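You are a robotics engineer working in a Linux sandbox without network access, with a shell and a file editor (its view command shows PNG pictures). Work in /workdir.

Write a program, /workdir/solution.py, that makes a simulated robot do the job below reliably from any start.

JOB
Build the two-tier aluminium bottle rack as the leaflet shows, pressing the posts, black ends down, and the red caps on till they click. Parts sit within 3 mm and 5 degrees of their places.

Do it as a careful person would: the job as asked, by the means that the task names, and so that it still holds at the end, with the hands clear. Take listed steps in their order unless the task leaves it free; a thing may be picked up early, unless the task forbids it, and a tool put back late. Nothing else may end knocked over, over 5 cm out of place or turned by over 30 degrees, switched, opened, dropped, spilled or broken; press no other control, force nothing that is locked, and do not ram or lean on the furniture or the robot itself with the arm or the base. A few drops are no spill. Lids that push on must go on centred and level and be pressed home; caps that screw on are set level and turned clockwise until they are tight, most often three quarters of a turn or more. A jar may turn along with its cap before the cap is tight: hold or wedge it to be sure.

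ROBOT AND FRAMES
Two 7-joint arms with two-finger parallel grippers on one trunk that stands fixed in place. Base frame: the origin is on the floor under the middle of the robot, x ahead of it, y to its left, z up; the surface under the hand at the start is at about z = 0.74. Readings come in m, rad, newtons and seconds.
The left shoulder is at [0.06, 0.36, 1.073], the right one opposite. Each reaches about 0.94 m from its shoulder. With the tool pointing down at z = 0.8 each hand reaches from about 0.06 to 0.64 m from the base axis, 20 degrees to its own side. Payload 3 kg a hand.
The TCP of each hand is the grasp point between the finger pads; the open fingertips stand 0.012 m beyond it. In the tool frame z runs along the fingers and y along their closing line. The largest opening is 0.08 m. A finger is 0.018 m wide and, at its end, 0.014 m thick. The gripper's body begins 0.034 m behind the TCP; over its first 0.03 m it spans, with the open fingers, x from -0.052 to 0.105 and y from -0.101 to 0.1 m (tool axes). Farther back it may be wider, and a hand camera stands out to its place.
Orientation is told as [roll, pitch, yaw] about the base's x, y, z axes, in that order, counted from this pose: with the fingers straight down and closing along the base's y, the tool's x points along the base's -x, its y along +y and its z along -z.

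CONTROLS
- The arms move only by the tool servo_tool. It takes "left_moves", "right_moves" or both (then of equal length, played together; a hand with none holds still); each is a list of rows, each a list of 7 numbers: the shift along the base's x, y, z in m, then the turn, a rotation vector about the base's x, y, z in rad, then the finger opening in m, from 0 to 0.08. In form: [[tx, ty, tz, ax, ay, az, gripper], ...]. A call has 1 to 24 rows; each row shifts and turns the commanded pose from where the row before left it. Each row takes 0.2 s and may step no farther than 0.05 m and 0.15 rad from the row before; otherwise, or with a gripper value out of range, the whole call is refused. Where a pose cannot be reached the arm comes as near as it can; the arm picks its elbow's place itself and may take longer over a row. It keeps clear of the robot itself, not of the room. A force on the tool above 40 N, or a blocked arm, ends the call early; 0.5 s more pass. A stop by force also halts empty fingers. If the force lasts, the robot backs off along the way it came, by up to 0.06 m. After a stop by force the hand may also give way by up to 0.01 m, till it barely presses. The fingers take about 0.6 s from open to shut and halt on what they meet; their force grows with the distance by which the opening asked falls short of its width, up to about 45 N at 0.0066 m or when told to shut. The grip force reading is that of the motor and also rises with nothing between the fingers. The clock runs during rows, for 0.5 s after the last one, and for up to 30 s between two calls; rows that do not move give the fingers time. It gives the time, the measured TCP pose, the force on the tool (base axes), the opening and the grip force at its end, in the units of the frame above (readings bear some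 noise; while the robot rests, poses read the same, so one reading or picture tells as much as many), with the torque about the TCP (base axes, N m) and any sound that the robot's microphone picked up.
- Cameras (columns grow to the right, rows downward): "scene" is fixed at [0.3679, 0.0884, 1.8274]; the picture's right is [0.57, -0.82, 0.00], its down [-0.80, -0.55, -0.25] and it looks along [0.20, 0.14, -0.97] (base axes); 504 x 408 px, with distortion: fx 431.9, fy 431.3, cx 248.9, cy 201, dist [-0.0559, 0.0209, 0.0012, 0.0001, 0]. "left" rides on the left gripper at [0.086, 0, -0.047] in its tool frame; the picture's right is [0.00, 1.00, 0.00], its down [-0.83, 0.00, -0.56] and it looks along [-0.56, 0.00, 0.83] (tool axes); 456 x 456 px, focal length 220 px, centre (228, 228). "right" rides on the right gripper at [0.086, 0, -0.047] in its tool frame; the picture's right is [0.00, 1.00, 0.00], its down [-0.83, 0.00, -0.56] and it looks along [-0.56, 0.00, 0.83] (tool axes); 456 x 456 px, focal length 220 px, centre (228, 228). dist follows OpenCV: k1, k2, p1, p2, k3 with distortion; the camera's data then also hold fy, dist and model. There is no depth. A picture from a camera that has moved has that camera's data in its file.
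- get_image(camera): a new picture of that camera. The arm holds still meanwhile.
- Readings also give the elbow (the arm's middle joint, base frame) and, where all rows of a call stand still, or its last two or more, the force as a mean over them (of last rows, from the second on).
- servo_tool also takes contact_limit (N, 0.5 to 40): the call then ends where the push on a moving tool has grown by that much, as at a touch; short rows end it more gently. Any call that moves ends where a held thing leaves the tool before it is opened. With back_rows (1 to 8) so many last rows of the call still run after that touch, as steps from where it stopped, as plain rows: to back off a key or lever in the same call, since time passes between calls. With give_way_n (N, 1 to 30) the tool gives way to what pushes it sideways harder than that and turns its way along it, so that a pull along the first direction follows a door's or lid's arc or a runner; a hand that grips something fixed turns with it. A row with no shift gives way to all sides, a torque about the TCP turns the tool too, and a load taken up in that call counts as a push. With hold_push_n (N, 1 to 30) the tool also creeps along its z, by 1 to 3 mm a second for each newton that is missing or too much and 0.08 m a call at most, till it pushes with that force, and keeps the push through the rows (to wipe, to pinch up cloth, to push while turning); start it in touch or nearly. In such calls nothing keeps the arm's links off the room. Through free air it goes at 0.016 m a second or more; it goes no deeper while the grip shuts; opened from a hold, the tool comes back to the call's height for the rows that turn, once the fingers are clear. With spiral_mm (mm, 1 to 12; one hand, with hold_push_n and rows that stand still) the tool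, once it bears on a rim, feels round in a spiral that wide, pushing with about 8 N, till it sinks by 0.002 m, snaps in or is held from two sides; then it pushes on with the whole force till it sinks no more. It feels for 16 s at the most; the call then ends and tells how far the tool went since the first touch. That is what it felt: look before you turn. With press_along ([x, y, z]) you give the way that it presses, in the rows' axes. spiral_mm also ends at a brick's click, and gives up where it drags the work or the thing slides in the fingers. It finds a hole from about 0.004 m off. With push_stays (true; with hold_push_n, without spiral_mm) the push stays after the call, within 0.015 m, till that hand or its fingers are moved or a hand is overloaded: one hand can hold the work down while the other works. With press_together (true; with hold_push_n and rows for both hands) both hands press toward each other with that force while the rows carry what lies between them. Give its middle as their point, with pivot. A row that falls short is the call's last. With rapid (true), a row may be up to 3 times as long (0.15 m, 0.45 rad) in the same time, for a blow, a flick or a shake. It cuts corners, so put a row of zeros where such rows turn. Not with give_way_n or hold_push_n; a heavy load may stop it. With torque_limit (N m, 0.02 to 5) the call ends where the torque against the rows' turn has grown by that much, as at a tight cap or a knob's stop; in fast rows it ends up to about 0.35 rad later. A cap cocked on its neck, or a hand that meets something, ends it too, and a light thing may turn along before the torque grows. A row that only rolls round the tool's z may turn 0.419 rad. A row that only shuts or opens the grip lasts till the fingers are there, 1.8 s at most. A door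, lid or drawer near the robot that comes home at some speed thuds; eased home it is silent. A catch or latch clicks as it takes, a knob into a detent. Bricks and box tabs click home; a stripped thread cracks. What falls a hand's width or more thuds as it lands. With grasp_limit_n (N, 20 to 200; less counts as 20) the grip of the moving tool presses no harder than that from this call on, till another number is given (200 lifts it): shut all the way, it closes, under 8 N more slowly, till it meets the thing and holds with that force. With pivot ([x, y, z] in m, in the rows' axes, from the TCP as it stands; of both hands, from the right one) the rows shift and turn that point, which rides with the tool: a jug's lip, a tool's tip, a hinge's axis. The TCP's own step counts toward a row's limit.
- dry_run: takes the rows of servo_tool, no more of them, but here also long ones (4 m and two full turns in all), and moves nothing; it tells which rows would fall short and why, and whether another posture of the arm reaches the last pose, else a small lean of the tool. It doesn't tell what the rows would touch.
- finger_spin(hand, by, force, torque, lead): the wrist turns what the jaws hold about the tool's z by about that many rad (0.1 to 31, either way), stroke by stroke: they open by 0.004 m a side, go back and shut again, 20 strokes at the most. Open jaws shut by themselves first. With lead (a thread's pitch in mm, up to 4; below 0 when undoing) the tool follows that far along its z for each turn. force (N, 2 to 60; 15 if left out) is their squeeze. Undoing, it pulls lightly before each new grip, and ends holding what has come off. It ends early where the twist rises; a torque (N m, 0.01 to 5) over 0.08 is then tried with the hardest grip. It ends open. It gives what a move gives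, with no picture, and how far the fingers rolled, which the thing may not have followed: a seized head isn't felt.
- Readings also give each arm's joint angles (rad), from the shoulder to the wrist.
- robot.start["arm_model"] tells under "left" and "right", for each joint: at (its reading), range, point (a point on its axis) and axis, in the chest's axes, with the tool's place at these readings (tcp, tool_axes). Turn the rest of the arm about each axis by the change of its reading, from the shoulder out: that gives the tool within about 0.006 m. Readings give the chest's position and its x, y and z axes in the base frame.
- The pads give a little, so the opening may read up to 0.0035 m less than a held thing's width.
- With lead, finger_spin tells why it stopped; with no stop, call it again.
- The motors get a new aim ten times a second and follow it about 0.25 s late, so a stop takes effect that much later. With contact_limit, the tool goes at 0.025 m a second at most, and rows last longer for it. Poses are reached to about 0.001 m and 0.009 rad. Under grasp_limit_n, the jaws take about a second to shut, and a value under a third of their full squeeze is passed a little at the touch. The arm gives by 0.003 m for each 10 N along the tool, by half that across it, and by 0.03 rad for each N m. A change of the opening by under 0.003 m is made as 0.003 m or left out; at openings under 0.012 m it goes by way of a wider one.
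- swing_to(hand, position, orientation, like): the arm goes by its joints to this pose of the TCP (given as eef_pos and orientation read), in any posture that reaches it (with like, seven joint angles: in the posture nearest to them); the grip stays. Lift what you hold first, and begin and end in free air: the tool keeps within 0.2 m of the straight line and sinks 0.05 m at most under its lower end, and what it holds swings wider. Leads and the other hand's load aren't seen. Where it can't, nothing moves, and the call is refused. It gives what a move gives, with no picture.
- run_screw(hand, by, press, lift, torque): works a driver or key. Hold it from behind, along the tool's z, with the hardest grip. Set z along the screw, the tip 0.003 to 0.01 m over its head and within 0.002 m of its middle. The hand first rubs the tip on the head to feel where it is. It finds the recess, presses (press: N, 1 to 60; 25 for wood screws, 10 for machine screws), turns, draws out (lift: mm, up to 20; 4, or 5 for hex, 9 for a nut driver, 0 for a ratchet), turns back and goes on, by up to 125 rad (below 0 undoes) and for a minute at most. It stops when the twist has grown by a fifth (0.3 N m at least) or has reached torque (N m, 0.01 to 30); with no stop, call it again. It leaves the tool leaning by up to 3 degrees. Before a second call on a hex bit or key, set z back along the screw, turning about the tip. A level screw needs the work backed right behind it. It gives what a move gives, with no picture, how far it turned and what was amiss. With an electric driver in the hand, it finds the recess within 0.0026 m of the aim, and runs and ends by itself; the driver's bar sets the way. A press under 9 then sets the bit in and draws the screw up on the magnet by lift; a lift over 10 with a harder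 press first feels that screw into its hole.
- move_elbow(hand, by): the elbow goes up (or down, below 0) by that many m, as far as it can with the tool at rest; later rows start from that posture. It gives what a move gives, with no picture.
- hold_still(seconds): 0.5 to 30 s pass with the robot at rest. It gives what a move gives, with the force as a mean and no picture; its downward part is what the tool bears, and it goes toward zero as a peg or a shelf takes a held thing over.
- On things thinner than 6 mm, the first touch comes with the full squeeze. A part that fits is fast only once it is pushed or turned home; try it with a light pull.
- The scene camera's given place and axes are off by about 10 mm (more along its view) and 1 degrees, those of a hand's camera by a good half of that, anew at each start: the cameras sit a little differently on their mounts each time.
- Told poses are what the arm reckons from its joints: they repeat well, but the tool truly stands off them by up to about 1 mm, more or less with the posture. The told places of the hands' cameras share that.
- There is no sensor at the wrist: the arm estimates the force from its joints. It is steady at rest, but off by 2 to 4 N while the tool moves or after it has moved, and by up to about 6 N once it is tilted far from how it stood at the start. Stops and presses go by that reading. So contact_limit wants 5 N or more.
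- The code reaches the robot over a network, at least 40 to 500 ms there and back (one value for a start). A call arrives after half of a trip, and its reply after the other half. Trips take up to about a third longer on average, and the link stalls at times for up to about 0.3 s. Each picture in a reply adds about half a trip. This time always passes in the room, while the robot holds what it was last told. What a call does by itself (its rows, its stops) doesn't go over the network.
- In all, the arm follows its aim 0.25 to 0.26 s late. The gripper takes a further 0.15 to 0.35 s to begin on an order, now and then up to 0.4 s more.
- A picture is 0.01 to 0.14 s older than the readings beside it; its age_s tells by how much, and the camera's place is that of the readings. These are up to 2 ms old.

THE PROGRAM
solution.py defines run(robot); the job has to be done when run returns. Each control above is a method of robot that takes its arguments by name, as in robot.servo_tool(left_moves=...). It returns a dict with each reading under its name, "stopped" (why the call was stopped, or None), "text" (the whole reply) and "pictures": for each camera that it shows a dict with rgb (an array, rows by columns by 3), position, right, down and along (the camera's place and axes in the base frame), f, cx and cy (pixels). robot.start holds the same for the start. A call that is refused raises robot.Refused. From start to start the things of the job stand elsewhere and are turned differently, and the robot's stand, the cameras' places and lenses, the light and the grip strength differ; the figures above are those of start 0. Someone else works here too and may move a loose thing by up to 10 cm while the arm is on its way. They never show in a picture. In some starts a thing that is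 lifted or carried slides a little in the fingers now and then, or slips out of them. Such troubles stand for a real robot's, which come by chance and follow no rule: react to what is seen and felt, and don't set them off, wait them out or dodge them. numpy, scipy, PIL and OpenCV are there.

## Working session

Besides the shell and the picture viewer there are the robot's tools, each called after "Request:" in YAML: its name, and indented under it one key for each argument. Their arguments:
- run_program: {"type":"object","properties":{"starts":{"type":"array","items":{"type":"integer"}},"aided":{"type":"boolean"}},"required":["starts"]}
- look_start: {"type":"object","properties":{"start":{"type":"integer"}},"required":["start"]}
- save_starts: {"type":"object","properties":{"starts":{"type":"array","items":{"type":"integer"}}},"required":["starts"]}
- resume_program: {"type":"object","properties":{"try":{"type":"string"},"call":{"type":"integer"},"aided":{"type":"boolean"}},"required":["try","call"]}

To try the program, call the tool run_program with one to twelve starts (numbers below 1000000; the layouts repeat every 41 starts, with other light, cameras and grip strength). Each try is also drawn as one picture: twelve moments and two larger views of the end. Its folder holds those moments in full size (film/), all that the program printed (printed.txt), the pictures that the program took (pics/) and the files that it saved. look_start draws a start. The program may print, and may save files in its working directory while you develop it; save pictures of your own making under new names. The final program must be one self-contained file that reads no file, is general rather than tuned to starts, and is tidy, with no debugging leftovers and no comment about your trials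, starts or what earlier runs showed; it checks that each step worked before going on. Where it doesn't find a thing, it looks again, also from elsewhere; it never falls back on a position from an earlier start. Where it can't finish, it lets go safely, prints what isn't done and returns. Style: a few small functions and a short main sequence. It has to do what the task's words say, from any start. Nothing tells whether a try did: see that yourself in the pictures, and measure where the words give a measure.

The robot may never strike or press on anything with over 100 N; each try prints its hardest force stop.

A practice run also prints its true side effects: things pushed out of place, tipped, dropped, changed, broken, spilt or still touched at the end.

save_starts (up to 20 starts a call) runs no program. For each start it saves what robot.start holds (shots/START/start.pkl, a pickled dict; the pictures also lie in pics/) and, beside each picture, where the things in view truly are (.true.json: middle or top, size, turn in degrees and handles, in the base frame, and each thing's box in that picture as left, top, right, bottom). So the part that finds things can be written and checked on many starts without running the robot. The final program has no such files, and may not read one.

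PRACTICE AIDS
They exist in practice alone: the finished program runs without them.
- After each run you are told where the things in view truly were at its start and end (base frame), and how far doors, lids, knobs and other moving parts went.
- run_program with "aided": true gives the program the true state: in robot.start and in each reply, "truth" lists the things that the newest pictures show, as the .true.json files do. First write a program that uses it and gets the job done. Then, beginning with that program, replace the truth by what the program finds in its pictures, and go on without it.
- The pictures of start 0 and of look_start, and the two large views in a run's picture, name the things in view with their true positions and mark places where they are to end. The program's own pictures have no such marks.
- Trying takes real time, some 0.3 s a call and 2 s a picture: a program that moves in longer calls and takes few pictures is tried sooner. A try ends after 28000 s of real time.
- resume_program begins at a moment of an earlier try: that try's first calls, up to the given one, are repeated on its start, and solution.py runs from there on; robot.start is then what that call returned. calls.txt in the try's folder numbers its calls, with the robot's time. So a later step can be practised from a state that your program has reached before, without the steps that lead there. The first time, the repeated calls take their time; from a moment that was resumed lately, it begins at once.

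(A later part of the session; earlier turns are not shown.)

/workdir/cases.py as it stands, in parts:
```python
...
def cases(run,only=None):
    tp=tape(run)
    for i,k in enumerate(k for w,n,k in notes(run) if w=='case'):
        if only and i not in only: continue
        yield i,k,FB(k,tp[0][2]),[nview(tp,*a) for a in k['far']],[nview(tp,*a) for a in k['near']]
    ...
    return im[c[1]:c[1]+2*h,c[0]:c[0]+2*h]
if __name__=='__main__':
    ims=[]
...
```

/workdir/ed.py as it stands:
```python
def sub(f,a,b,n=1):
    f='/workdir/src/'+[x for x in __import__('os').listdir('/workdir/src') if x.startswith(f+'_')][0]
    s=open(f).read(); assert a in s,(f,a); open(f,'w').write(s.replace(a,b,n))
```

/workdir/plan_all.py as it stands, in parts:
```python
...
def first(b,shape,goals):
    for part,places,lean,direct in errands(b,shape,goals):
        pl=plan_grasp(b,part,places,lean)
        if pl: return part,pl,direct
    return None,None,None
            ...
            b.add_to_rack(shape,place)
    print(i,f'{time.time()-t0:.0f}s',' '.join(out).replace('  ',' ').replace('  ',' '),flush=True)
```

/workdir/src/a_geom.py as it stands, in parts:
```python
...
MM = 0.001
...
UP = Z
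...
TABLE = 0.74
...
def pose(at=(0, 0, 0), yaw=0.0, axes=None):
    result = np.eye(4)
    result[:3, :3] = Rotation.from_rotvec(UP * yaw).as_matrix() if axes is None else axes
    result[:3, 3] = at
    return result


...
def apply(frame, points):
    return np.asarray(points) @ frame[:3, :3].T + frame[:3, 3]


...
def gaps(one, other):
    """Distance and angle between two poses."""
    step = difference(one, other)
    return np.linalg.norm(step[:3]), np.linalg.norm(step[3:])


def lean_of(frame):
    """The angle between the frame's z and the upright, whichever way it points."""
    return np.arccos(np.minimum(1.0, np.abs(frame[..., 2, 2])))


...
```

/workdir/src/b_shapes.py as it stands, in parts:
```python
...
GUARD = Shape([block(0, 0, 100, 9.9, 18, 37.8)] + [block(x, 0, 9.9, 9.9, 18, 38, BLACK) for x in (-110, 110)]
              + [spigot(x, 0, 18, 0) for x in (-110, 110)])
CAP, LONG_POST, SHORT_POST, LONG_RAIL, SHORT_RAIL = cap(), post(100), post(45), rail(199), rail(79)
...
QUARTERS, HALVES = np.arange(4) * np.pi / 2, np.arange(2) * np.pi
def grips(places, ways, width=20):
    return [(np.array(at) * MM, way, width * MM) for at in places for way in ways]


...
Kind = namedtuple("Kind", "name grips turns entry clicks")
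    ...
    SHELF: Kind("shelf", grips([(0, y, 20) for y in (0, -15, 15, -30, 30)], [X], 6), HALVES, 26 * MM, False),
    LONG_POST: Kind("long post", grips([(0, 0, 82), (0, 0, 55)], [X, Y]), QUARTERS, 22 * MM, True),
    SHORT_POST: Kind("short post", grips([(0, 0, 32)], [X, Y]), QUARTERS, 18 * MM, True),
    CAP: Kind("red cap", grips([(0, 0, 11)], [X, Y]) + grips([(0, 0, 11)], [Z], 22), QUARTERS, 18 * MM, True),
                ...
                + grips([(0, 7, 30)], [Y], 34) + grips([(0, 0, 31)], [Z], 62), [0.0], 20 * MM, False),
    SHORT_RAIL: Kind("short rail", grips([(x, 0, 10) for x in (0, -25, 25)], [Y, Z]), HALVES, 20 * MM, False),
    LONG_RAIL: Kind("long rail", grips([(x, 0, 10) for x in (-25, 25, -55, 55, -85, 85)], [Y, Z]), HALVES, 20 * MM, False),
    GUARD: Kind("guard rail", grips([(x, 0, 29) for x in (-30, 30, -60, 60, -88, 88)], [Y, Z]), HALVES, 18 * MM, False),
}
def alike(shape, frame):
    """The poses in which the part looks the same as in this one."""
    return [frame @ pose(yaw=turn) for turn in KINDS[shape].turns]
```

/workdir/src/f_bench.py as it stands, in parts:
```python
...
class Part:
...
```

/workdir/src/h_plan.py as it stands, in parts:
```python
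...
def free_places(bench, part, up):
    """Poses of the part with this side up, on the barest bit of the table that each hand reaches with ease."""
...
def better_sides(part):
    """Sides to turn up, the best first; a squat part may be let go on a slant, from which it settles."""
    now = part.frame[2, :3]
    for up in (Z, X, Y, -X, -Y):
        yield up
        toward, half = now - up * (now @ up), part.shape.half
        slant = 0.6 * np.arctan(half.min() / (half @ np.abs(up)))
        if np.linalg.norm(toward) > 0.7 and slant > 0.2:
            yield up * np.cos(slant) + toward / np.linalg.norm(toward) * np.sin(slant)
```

View /workdir/m.jpg

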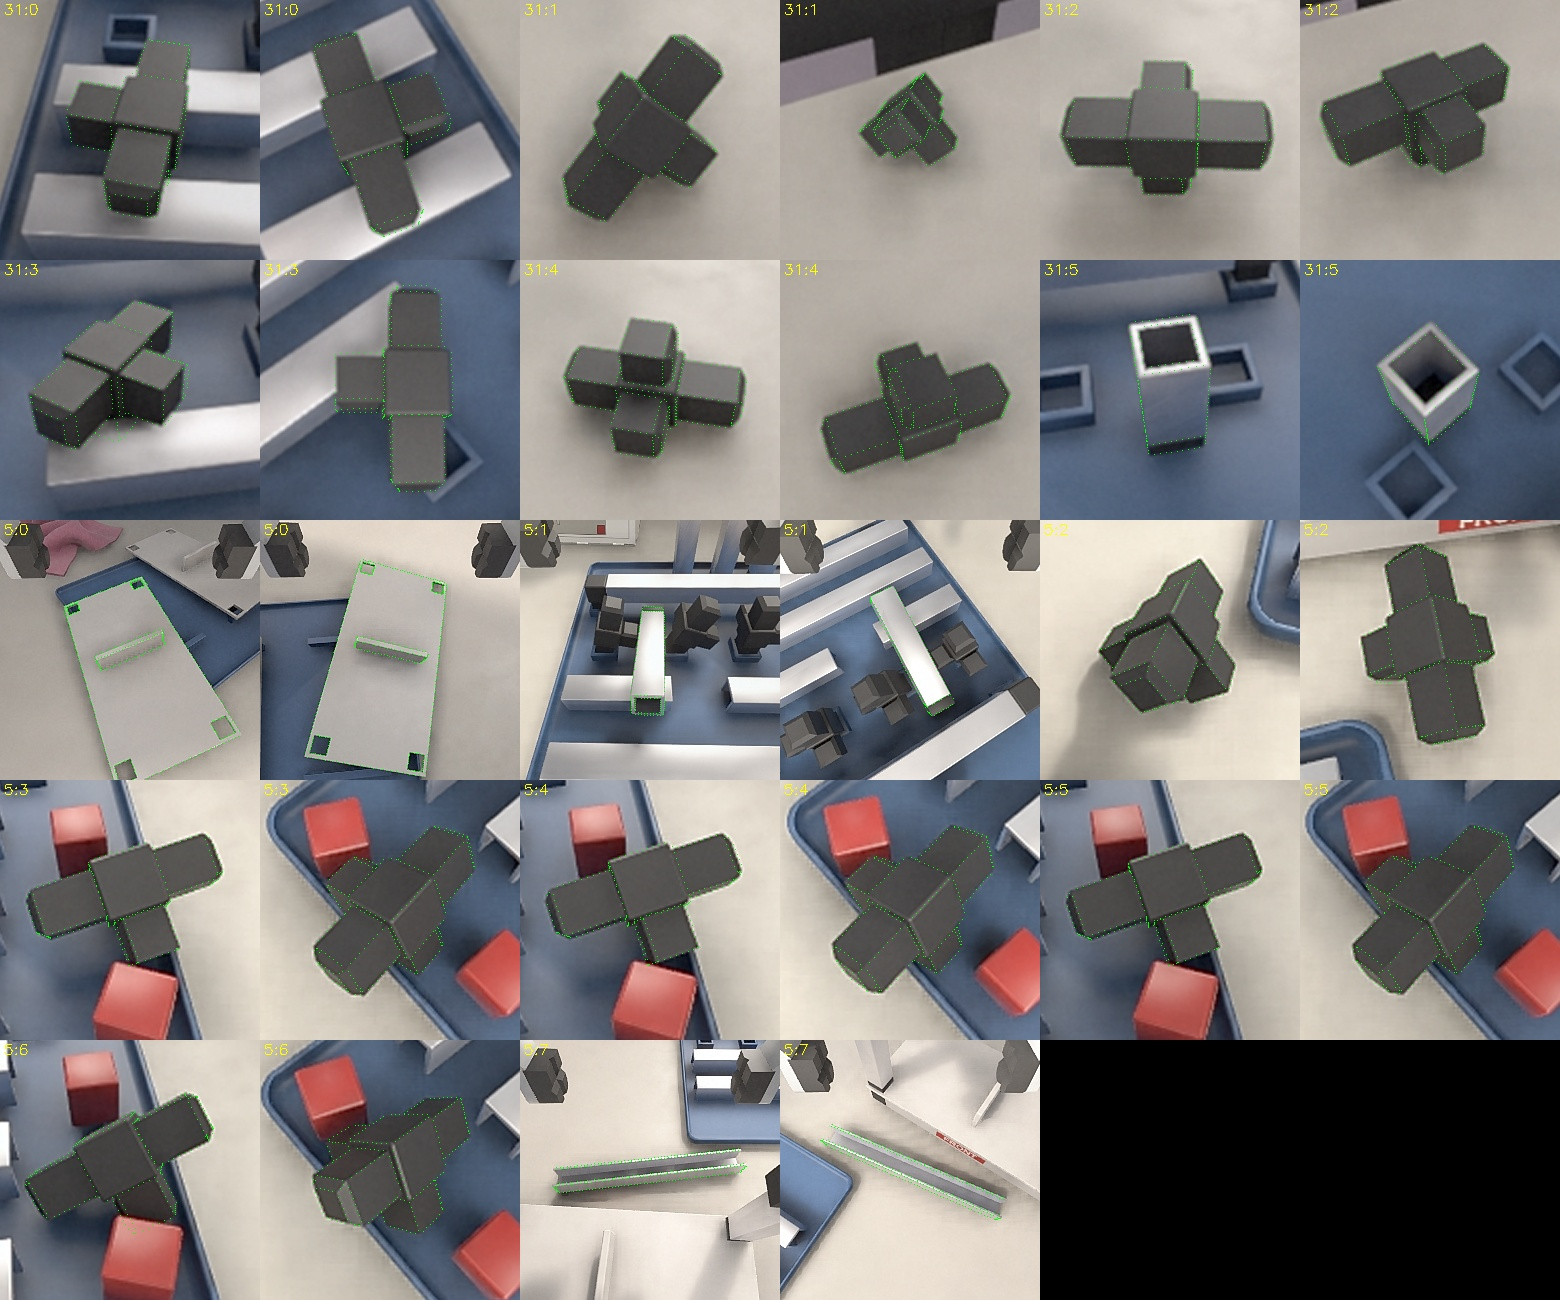

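```bash
cd /workdir && grep -B4 "fingers missed" runs/017_start5/log.txt | grep -v tier | sed 's/  */ /g' | cut -c1-190 | head -10; python3 - <<'E'
from ed import sub
sub('b','grips([(0, 0, 32)], [X, Y]), QUARTERS','grips([(0, 0, 32)], [X, Y]) + grips([(0, 0, 22.5)], [Z], 45), QUARTERS')
sub('b','''    SHORT_POST: Kind("short post", grips([(0, 0, 32)], [X, Y]) + grips([(0, 0, 22.5)], [Z], 45), QUARTERS, 18 * MM, True),''','''    SHORT_POST: Kind("short post", grips([(0, 0, 32)], [X, Y]) + grips([(0, 0, 22.5)], [Z], 45),
                     QUARTERS, 18 * MM, True),''')
sub('b','grips([(0, 0, 82), (0, 0, 55)], [X, Y])','grips([(0, 0, z) for z in (82, 55, 92, 20)], [X, Y])')
sub('b','for x in (0, -25, 25)], [Y, Z])','for x in (0, -20, 20, -32, 32)], [Y, Z])')
sub('b','(-25, 25, -55, 55, -85, 85)','(-25, 25, -55, 55, -90, 90)')
sub('b','(-30, 30, -60, 60, -88, 88)','(-30, 30, -60, 60, -88, 88, -111, 111)')
sub('h','''    """Sides to turn up, the best first; a squat part may be let go on a slant, from which it settles."""
    now = part.frame[2, :3]
    for up in (Z, X, Y, -X, -Y):
        yield up
        toward, half = now - up * (now @ up), part.shape.half
        slant = 0.6 * np.arctan(half.min() / (half @ np.abs(up)))
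        if np.linalg.norm(toward) > 0.7 and slant > 0.2:
            yield up * np.cos(slant) + toward / np.linalg.norm(toward) * np.sin(slant)
''','''    """Sides to turn up, the best first; a cap may be let go on a slant, from which it settles."""
    now = part.frame[2, :3]
    for up in (Z, X, Y, -X, -Y, -Z):
        yield up
        if part.shape is CAP and abs(now @ up) < 0.5:
            yield up + 0.45 * now
''')
E
cat > t17.py <<'E'
from cases import *
from plan_all import first
def simulate(b,part,place,tag=''):
    out=[]; t0=time.time()
    for step in range(6):
        p,pl,direct=first(b,part.shape,alike(part.shape,b.rack.frame@place))
        if p is None: out.append('NONE'); break
        t=p.frame@pl.grasp@pl.skew
        out.append(f"{pl.hand.name[0]} g{np.round(pl.grasp[:3,3]*1000).astype(int)} s{gaps(pl.skew,np.eye(4))[1]:.1f} {lean_of(t):.1f}/{lean_of(pl.goal@pl.grasp):.1f} up{np.round(pl.goal[2,:3],1)}".replace('  ',' ').replace('. ',' ').replace('-0 ','0 '))
        if direct: break
        u=pl.goal[2,:3]; k=np.abs(u).argmax(); up=np.eye(3)[k]*np.sign(u[k])
        R=Rotation.align_vectors([UP],[pl.goal[:3,:3]@up])[0].as_matrix()@pl.goal[:3,:3]
        m=apply(pl.goal,p.shape.middle); F=pose(m,axes=R)@pose(-p.shape.middle); F[2,3]+=TABLE-apply(F,p.shape.points)[:,2].min(); p.frame=F
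    print(tag,' > '.join(out),f'{time.time()-t0:.0f}s',flush=True)
if __name__=='__main__':
    i,k,b,far,near=next(cases('017_start5',[7]))
    b.loose=[p for p in b.loose if p.shape is not LONG_RAIL]
    p=Part(LONG_RAIL,k['found']); p.strayed=True; b.loose.append(p)
    simulate(b,p,pose((0,-.05,.128)))
    b.loose.remove(p); keep=b.loose
    for sh,place,ups in ((LONG_RAIL,pose((0,-.05,.128)),[Y]),(SHORT_RAIL,pose((.11,0,.128),np.pi/2),[Y,-Z]),(GUARD,pose((0,.05,.179)),[Y,-Z]),(CAP,pose((.11,-.05,.152)),[X,-Z]),(SHORT_POST,pose((.11,.05,.152)),[X,-Z])):
        for up in ups:
            b.loose=[q for q in keep if q.shape is not sh]; p=Part(sh,np.eye(4)); p.strayed=True; b.loose.append(p)
            p.frame=free_places(b,p,up)[1]; simulate(b,p,place,f'{p.name} {up}')
E
python3 t17.py
```

```text
relocate corner joint 0.74 [ 620.8 -167.8 772.4] yaw 104.4 tilt 83.4 [-1.1 0.3 -0.9 -6.4 -2. 2.3]
 move left [ 602.9 -140.2 806.8] yaw -85.8 tilt 29.0 err [-0.4 -0.3 0.7 -3.5 1.6 -0.5] gap 0.0585 #470 t=873.9 F=[-2.1, -0.7, -1.1] 
 move left [ 603.7 -140.4 788. ] yaw -85.8 tilt 28.9 err [ 0.4 -0.5 11.9 -2.4 3.4 -0.4] gap 0.0585 {'contact_limit': 8} #471 t=875.9 F=[-1.5, 0.6, 2.0] TOUCH
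 move left [ 602.7 -139.6 787.9] yaw -85.8 tilt 28.9 err [-1. 0.8 -0.1 0. 0. -0. ] gap 0.0585 #472 t=877.0 F=[-1.9, 0.9, 0.4] 
TROUBLE the fingers missed the corner joint
--
relocate corner joint 0.72 [ 620.7 -168.5 772.5] yaw 104.5 tilt 83.0 [ -1.2 -0.6 -0.8 -11. -1.7 -1.1]
 move left [ 603. -140.3 805.4] yaw -85.6 tilt 29.3 err [-0.3 0.3 -0.6 -0.5 0.6 2.6] gap 0.0585 #521 t=978.8 F=[-2.0, 1.3, -0.2] 
 move left [ 603.3 -140.7 788. ] yaw -85.7 tilt 29.1 err [-0. -0.1 12. 1.6 4.1 2.8] gap 0.0585 {'contact_limit': 8} #522 t=980.6 F=[-3.1, 0.5, 2.2] TOUCH
 move left [ 603.2 -140.6 788. ] yaw -85.6 tilt 29.1 err [-0.1 0.1 0. -0. -1.8 0.9] gap 0.0585 #523 t=981.7 F=[-3.0, 0.4, 2.2] 
 l g[25 0 -2] s0.0 0.1/0.1 up[ 0 0 -1.] > r g[-25  0  1] s0.0 0.6/1.0 up[1 0 0.] > r g[-22  0 18] s0.0 1.2/0.4 up[0 0 1.] 4s
long rail [0. 1. 0.] r g[-25  8 10] s0.0 0.6/1.0 up[1 0 0.] > l g[-22  0 18] s0.0 1.2/0.4 up[0 0 1.] 0s
short rail [0. 1. 0.] r g[ 0 8 10] s0.0 0.8/0.8 up[1 0 0.] > l g[24 0 21] s0.0 1.2/0.4 up[0 0 1.] 0s
short rail [-0. -0. -1.] l g[0 0 1] s0.0 0.8/0.8 up[1 0 0.] > r g[24 0 21] s0.0 1.2/0.4 up[ 0 0 1.] 0s
guard rail [0. 1. 0.] r g[-30  6 29] s0.0 0.0/0.0 up[0 1 0.] > r g[-30  6 29] s0.0 0.0/0.0 up[0 1 0.] > r g[-30  6 29] s0.0 0.0/0.0 up[0 1 0.] > r g[-30  6 29] s0.0 0.0/0.0 up[0 1 0.] > r g[-30  6 29] s0.0 0.0/0.0 up[0 1 0.] > r g[-30  6 29] s0.0 0.0/0.0 up[0 1 0.] 8s
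guard rail [-0. -0. -1.] l g[88 0 17] s0.0 0.6/1.0 up[1 0 0.] > r g[-27  0 37] s0.3 1.2/0.4 up[0 0 1.] 1s
red cap [1. 0. 0.] l g[12 0 11] s0.0 0.6/0.5 up[0.4 0 0.9] > r g[ 0 0 16] s0.0 0.0/0.0 up[0 0 1.] 0s
red cap [-0. -0. -1.] l g[4 0 4] s0.0 0.5/0.6 up[ 0.9 0 -0.4] > r g[12 0 11] s0.0 0.3/0.8 up[0.4 0 0.9] > r g[ 0 0 16] s0.0 0.0/0.0 up[0 0 1.] 0s
short post [1. 0. 0.] l g[ 8 0 32] s0.0 0.9/0.7 up[0 0 1.] > r g[ 0 0 32] s0.0 0.0/0.0 up[ 0 0 1.] 0s
short post [-0. -0. -1.] r g[ 0 0 27] s0.0 0.0/0.0 up[ 0 0 -1.] > r g[ 0 0 27] s0.0 0.0/0.0 up[ 0 0 -1.] > r g[ 0 0 27] s0.0 0.0/0.0 up[ 0 0 -1.] > r g[ 0 0 27] s0.0 0.0/0.0 up[ 0 0 -1.] > r g[ 0 0 27] s0.0 0.0/0.0 up[ 0 0 -1.] > r g[ 0 0 27] s0.0 0.0/0.0 up[ 0 0 -1.] 4s
```

```bash
cd /workdir && ls && wc -l src/* && cat build.sh && cat src/a_geom.py src/b_shapes.py
```

```text
__pycache__
build.sh
cases.py
dev.py
dims.py
e1.py
e2.py
e3.py
ed.py
ev.sh
exp.sh
lg.sh
lib0.py
m.jpg
p1.txt
p2.txt
pics
plan_all.py
runs
shots
show.py
solution.py
src
src_v1
src_v2
start0
t1.py
t10.py
t11.py
t12.py
t13.py
t14.py
t15.py
t16.py
t17.py
t2.py
t3.py
t4.py
t5.py
t6.py
t7.py
t8.py
t9.py
tab.py
tab2.py
v
   81 src/a_geom.py
  150 src/b_shapes.py
  171 src/c_view.py
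  113 src/d_fit.py
  133 src/e_hand.py
  126 src/f_bench.py
   73 src/g_survey.py
   91 src/h_plan.py
  134 src/i_work.py
  161 src/j_seek.py
  201 src/k_build.py
   74 src/z_spy.py
 1508 total
#!/bin/bash
# ./build.sh [final]
cd /workdir
if [ "$1" = final ]; then cat src/[a-y]_*.py | grep -v '#dev$' > solution.py; else cat src/[a-z]_*.py > solution.py; fi
python3 -m py_compile solution.py && wc -l solution.py
import contextlib
import copy
import itertools
from collections import namedtuple
from functools import cache, cached_property

import cv2
import numpy as np
from scipy.optimize import least_squares
from scipy.spatial import KDTree
from scipy.spatial.transform import Rotation

MM = 0.001
X, Y, Z = np.eye(3)
UP = Z
FINGERS_DOWN = np.diag([-1.0, 1.0, -1.0])
TABLE = 0.74


class Trouble(Exception):
    """A step went wrong."""


# ---------------------------------------------------------------- poses (4 x 4 matrices)

def pose(at=(0, 0, 0), yaw=0.0, axes=None):
    result = np.eye(4)
    result[:3, :3] = Rotation.from_rotvec(UP * yaw).as_matrix() if axes is None else axes
    result[:3, 3] = at
    return result


def tool_pose(at, yaw=0.0, pitch=0.0, roll=0.0):
    return pose(at, axes=Rotation.from_euler("xyz", [roll, pitch, yaw]).as_matrix() @ FINGERS_DOWN)


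def inverse(frame):
    return np.linalg.inv(frame)


def apply(frame, points):
    return np.asarray(points) @ frame[:3, :3].T + frame[:3, 3]


def raised(frame, height):
    return pose(UP * height) @ frame


def turned(vector):
    return pose(axes=Rotation.from_rotvec(vector).as_matrix())


def nudged(frame, step):
    """The frame shifted by step[:3] and turned about its own origin by step[3:] (base axes)."""
    return pose(frame[:3, 3] + step[:3], axes=Rotation.from_rotvec(step[3:]).as_matrix() @ frame[:3, :3])


def difference(to, start):
    """The step for which nudged(start, step) is to."""
    turn = Rotation.from_matrix(to[:3, :3] @ start[:3, :3].T).as_rotvec()
    return np.concatenate([to[:3, 3] - start[:3, 3], turn])


def gaps(one, other):
    """Distance and angle between two poses."""
    step = difference(one, other)
    return np.linalg.norm(step[:3]), np.linalg.norm(step[3:])


def lean_of(frame):
    """The angle between the frame's z and the upright, whichever way it points."""
    return np.arccos(np.minimum(1.0, np.abs(frame[..., 2, 2])))


def yaw_of(frame):
    return np.arctan2(-frame[..., 0, 1], frame[..., 1, 1])


def wrapped(angle, period=2 * np.pi):
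    return (angle + period / 2) % period - period / 2


# ---------------------------------------------------------------- the kit (sizes in mm, origins at the foot)

METAL, BLACK, RED = range(3)


def box_corners(boxes):
    return np.array([corner for low, high in boxes for corner in itertools.product(*zip(low, high))])


class Shape:
    """A part as coloured boxes, points along its edges, and points on its plain faces."""

    def __init__(self, pieces):
        self.boxes, self.colours, self.points, self.directions, self.plain = (np.concatenate(p) for p in zip(*pieces))
        self.middle = (self.points.min(0) + self.points.max(0)) / 2
        self.half = self.points.max(0) - self.middle

    def placed(self, frame):
        """This shape as a piece of a larger one; the frame turns by quarter turns only."""
        return (np.sort(apply(frame, self.boxes), axis=1), self.colours, apply(frame, self.points),
                self.directions @ frame[:3, :3].T, apply(frame, self.plain))

    @cached_property
    def skin(self):
        """Points along the edges and all over the top of wide plates."""
        plates = [itertools.product(np.arange(low[0], high[0], 8 * MM), np.arange(low[1], high[1], 8 * MM), high[2:])
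                  for low, high in self.boxes if min((high - low)[:2]) > 0.03]
        return np.array([*self.points, *itertools.chain(*plates)])

    @cached_property
    def paint(self):
        """Points well inside the shape, as many for each of its colours, and their colours."""
        random, points = np.random.default_rng(0), []
        for colour in np.unique(self.colours):
            low, high = self.boxes[self.colours == colour].transpose(1, 0, 2)
            inset, volume = np.minimum(0.45 * (high - low), 5 * MM), (high - low).prod(1)
            which = random.choice(len(low), 14, p=volume / volume.sum())
            points.append(random.uniform((low + inset)[which], (high - inset)[which]))
        return np.concatenate(points), np.repeat(np.unique(self.colours), 14)


def piece(lines=(), boxes=(), plain=(), colour=METAL):
    points, directions = [np.zeros((0, 3))], [np.zeros((0, 3))]
    for start, end in np.array(lines, float) * MM:
        length = np.linalg.norm(end - start)
        count = max(2, int(length / (3.5 * MM if length > 0.05 else 2 * MM)))
        points.append(np.linspace(start, end, count + 2)[1:-1])
        directions.append(np.tile((end - start) / length, (count, 1)))
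    boxes = (np.reshape(boxes, (-1, 2, 3)) + [[0.15], [-0.15]]) * MM
    return (boxes, np.full(len(boxes), colour), np.concatenate(points), np.concatenate(directions),
            np.reshape(plain, (-1, 3)) * MM)


def square(x, y, z, half_x, half_y):
    return [(x + i * half_x, y + j * half_y, z) for i, j in ((-1, -1), (1, -1), (1, 1), (-1, 1))]


def outline(corners):
    return list(zip(corners, corners[1:] + corners[:1]))


def block(x, y, half_x, half_y, foot, head, colour=METAL, taper=(0, 0)):
    """An upright box from foot to head, whose head end may be chamfered by taper in x and y."""
    shoulder = head - np.sign(head - foot) * 2.8 if any(taper) else head
    levels = [square(x, y, foot, half_x, half_y), square(x, y, shoulder, half_x, half_y)]
    if any(taper):
        levels.append(square(x, y, head, half_x - taper[0], half_y - taper[1]))
    lines = [line for level in levels for line in outline(level)]
    lines += [line for lower, upper in zip(levels, levels[1:]) for line in zip(lower, upper)]
    boxes = [np.sort([(*level[0][:2], foot), level[2]], axis=0) for level in levels[1:]]
    return piece(lines, boxes, colour=colour)


def spigot(x, y, foot, head):
    return block(x, y, 7.5, 7.5, foot, head, BLACK, (2.2, 2.2))


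def post(length):
    foot, collar, head = (square(0, 0, z, 9.9, 9.9) for z in (0, 7.5, length))
    return Shape([piece(outline(foot) + outline(collar), [(foot[0], (9.9, 9.9, 7.8))], colour=BLACK),
                  piece(outline(head) + outline(square(0, 0, length, 7.6, 7.6)) + list(zip(foot, head)),
                        [(collar[0], head[2])])])


def rail(length):
    """A channel that is open below."""
    top, bottom = square(0, 0, 19.7, length / 2, 10), square(0, 0, 0, length / 2, 10)
    roof, lips = square(0, 0, 17.8, length / 2, 8), square(0, 0, 0, length / 2, 8)
    inner = outline(lips)[::2] + outline(roof)[1::2] + list(zip(roof, lips))
    return Shape([piece(outline(top) + outline(bottom)[::2] + list(zip(top, bottom)) + inner, [(bottom[0], top[2])])])


def cap():
    foot, shoulder, top = square(0, 0, 0.4, 9.7, 9.7), square(0, 0, 21.5, 9.7, 9.7), square(0, 0, 22, 9.2, 9.2)
    lines = outline(foot) + outline(top) + list(zip(foot, shoulder)) + outline(square(0, 0, 0.4, 7.6, 7.6))
    return Shape([piece(lines, [(foot[0], (9.7, 9.7, 21.3))], colour=RED)])


CORNERS = [(-110, -50), (110, -50), (110, 50), (-110, 50)]
BASE = Shape([block(x, y, 10, 10, 4, 24, BLACK) for x, y in CORNERS] + [spigot(x, y, 24, 50) for x, y in CORNERS]
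             + [block(0, y, 100, 9.8, 4, 23.8) for y in (-50, 50)] + [block(x, 0, 9.8, 40, 4, 23.8) for x in (-110, 110)]
             + [piece(plain=[(x, 0, 10) for x in range(-70, 71, 20)])])
LABEL = Shape([block(0, -60, 30, 0.2, 8, 18, RED)])
SHELF = Shape([piece(outline(square(0, 0, 3, 122, 62)), [((-122, -62, 0), (122, 62, 3))],
                     [(side * x, y, 3) for side in (-1, 1) for x in (45, 65, 85) for y in range(-45, 46, 15)]),
               block(0, 0, 2.9, 39.8, 3, 29.8)] + [piece(outline(square(x, y, 3, 8.3, 8.3))) for x, y in CORNERS])
JOINT = Shape([spigot(0, 0, 20, 0), block(0, 0, 9.8, 9.8, 20, 40, BLACK), spigot(0, 0, 40, 62),
               block(17, 0, 7, 7.6, 22, 38, BLACK, (0, 2.2)), block(0, 17, 7.6, 7, 22, 38, BLACK, (2.2, 0))])
GUARD = Shape([block(0, 0, 100, 9.9, 18, 37.8)] + [block(x, 0, 9.9, 9.9, 18, 38, BLACK) for x in (-110, 110)]
              + [spigot(x, 0, 18, 0) for x in (-110, 110)])
CAP, LONG_POST, SHORT_POST, LONG_RAIL, SHORT_RAIL = cap(), post(100), post(45), rail(199), rail(79)

TRAY_PLACES = ([(LONG_POST, -112.5 + 45 * i, 52) for i in range(4)] + [(SHORT_POST, x, 52) for x in (67.5, 112.5)]
               + [(JOINT, -99 + 62 * i, -54) for i in range(4)] + [(CAP, 109, y) for y in (-117, -177)]
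               + [(SHORT_RAIL, x, -100) for x in (-82, 38)] + [(LONG_RAIL, -22, y) for y in (-147, -194)]
               + [(GUARD, 0, 0)])
SOCKETS = [(x, y) for shape, x, y in TRAY_PLACES if shape is JOINT] + [(-110, 0), (110, 0)]
FULL_TRAY = Shape([shape.placed(pose((x * MM, y * MM, 0))) for shape, x, y in TRAY_PLACES])
TRAY = Shape([piece(outline(square(0, -72.5, 8, 134 - inset, 148.5 - inset))) for inset in (0, 4)]
             + [piece(outline(square(x, y, z, half, half))) for x, y in SOCKETS for z, half in ((8, 8), (8, 11), (0, 11))])

QUARTERS, HALVES = np.arange(4) * np.pi / 2, np.arange(2) * np.pi


def grips(places, ways, width=20):
    return [(np.array(at) * MM, way, width * MM) for at in places for way in ways]


# grips: place, closing line and width, the best first; turns: those that leave the part the same; entry: its way in
Kind = namedtuple("Kind", "name grips turns entry clicks")
KINDS = {
    BASE: Kind("base frame", grips([(x, y, 17) for x in (0, -30, 30) for y in (-50, 50)], [Y]), HALVES, 0, False),
    SHELF: Kind("shelf", grips([(0, y, 20) for y in (0, -15, 15, -30, 30)], [X], 6), HALVES, 26 * MM, False),
    LONG_POST: Kind("long post", grips([(0, 0, z) for z in (82, 55, 92, 20)], [X, Y]), QUARTERS, 22 * MM, True),
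    SHORT_POST: Kind("short post", grips([(0, 0, 32)], [X, Y]) + grips([(0, 0, 22.5)], [Z], 45),
                     QUARTERS, 18 * MM, True),
    CAP: Kind("red cap", grips([(0, 0, 11)], [X, Y]) + grips([(0, 0, 11)], [Z], 22), QUARTERS, 18 * MM, True),
    JOINT: Kind("corner joint", grips([(0, 0, 54), (0, 0, 57)], [X, Y], 15) + grips([(7, 0, 30)], [X], 34)
                + grips([(0, 7, 30)], [Y], 34) + grips([(0, 0, 31)], [Z], 62), [0.0], 20 * MM, False),
    SHORT_RAIL: Kind("short rail", grips([(x, 0, 10) for x in (0, -20, 20, -32, 32)], [Y, Z]), HALVES, 20 * MM, False),
    LONG_RAIL: Kind("long rail", grips([(x, 0, 10) for x in (-25, 25, -55, 55, -90, 90)], [Y, Z]), HALVES, 20 * MM, False),
    GUARD: Kind("guard rail", grips([(x, 0, 29) for x in (-30, 30, -60, 60, -88, 88, -111, 111)], [Y, Z]), HALVES, 18 * MM, False),
}


def alike(shape, frame):
    """The poses in which the part looks the same as in this one."""
    return [frame @ pose(yaw=turn) for turn in KINDS[shape].turns]
```

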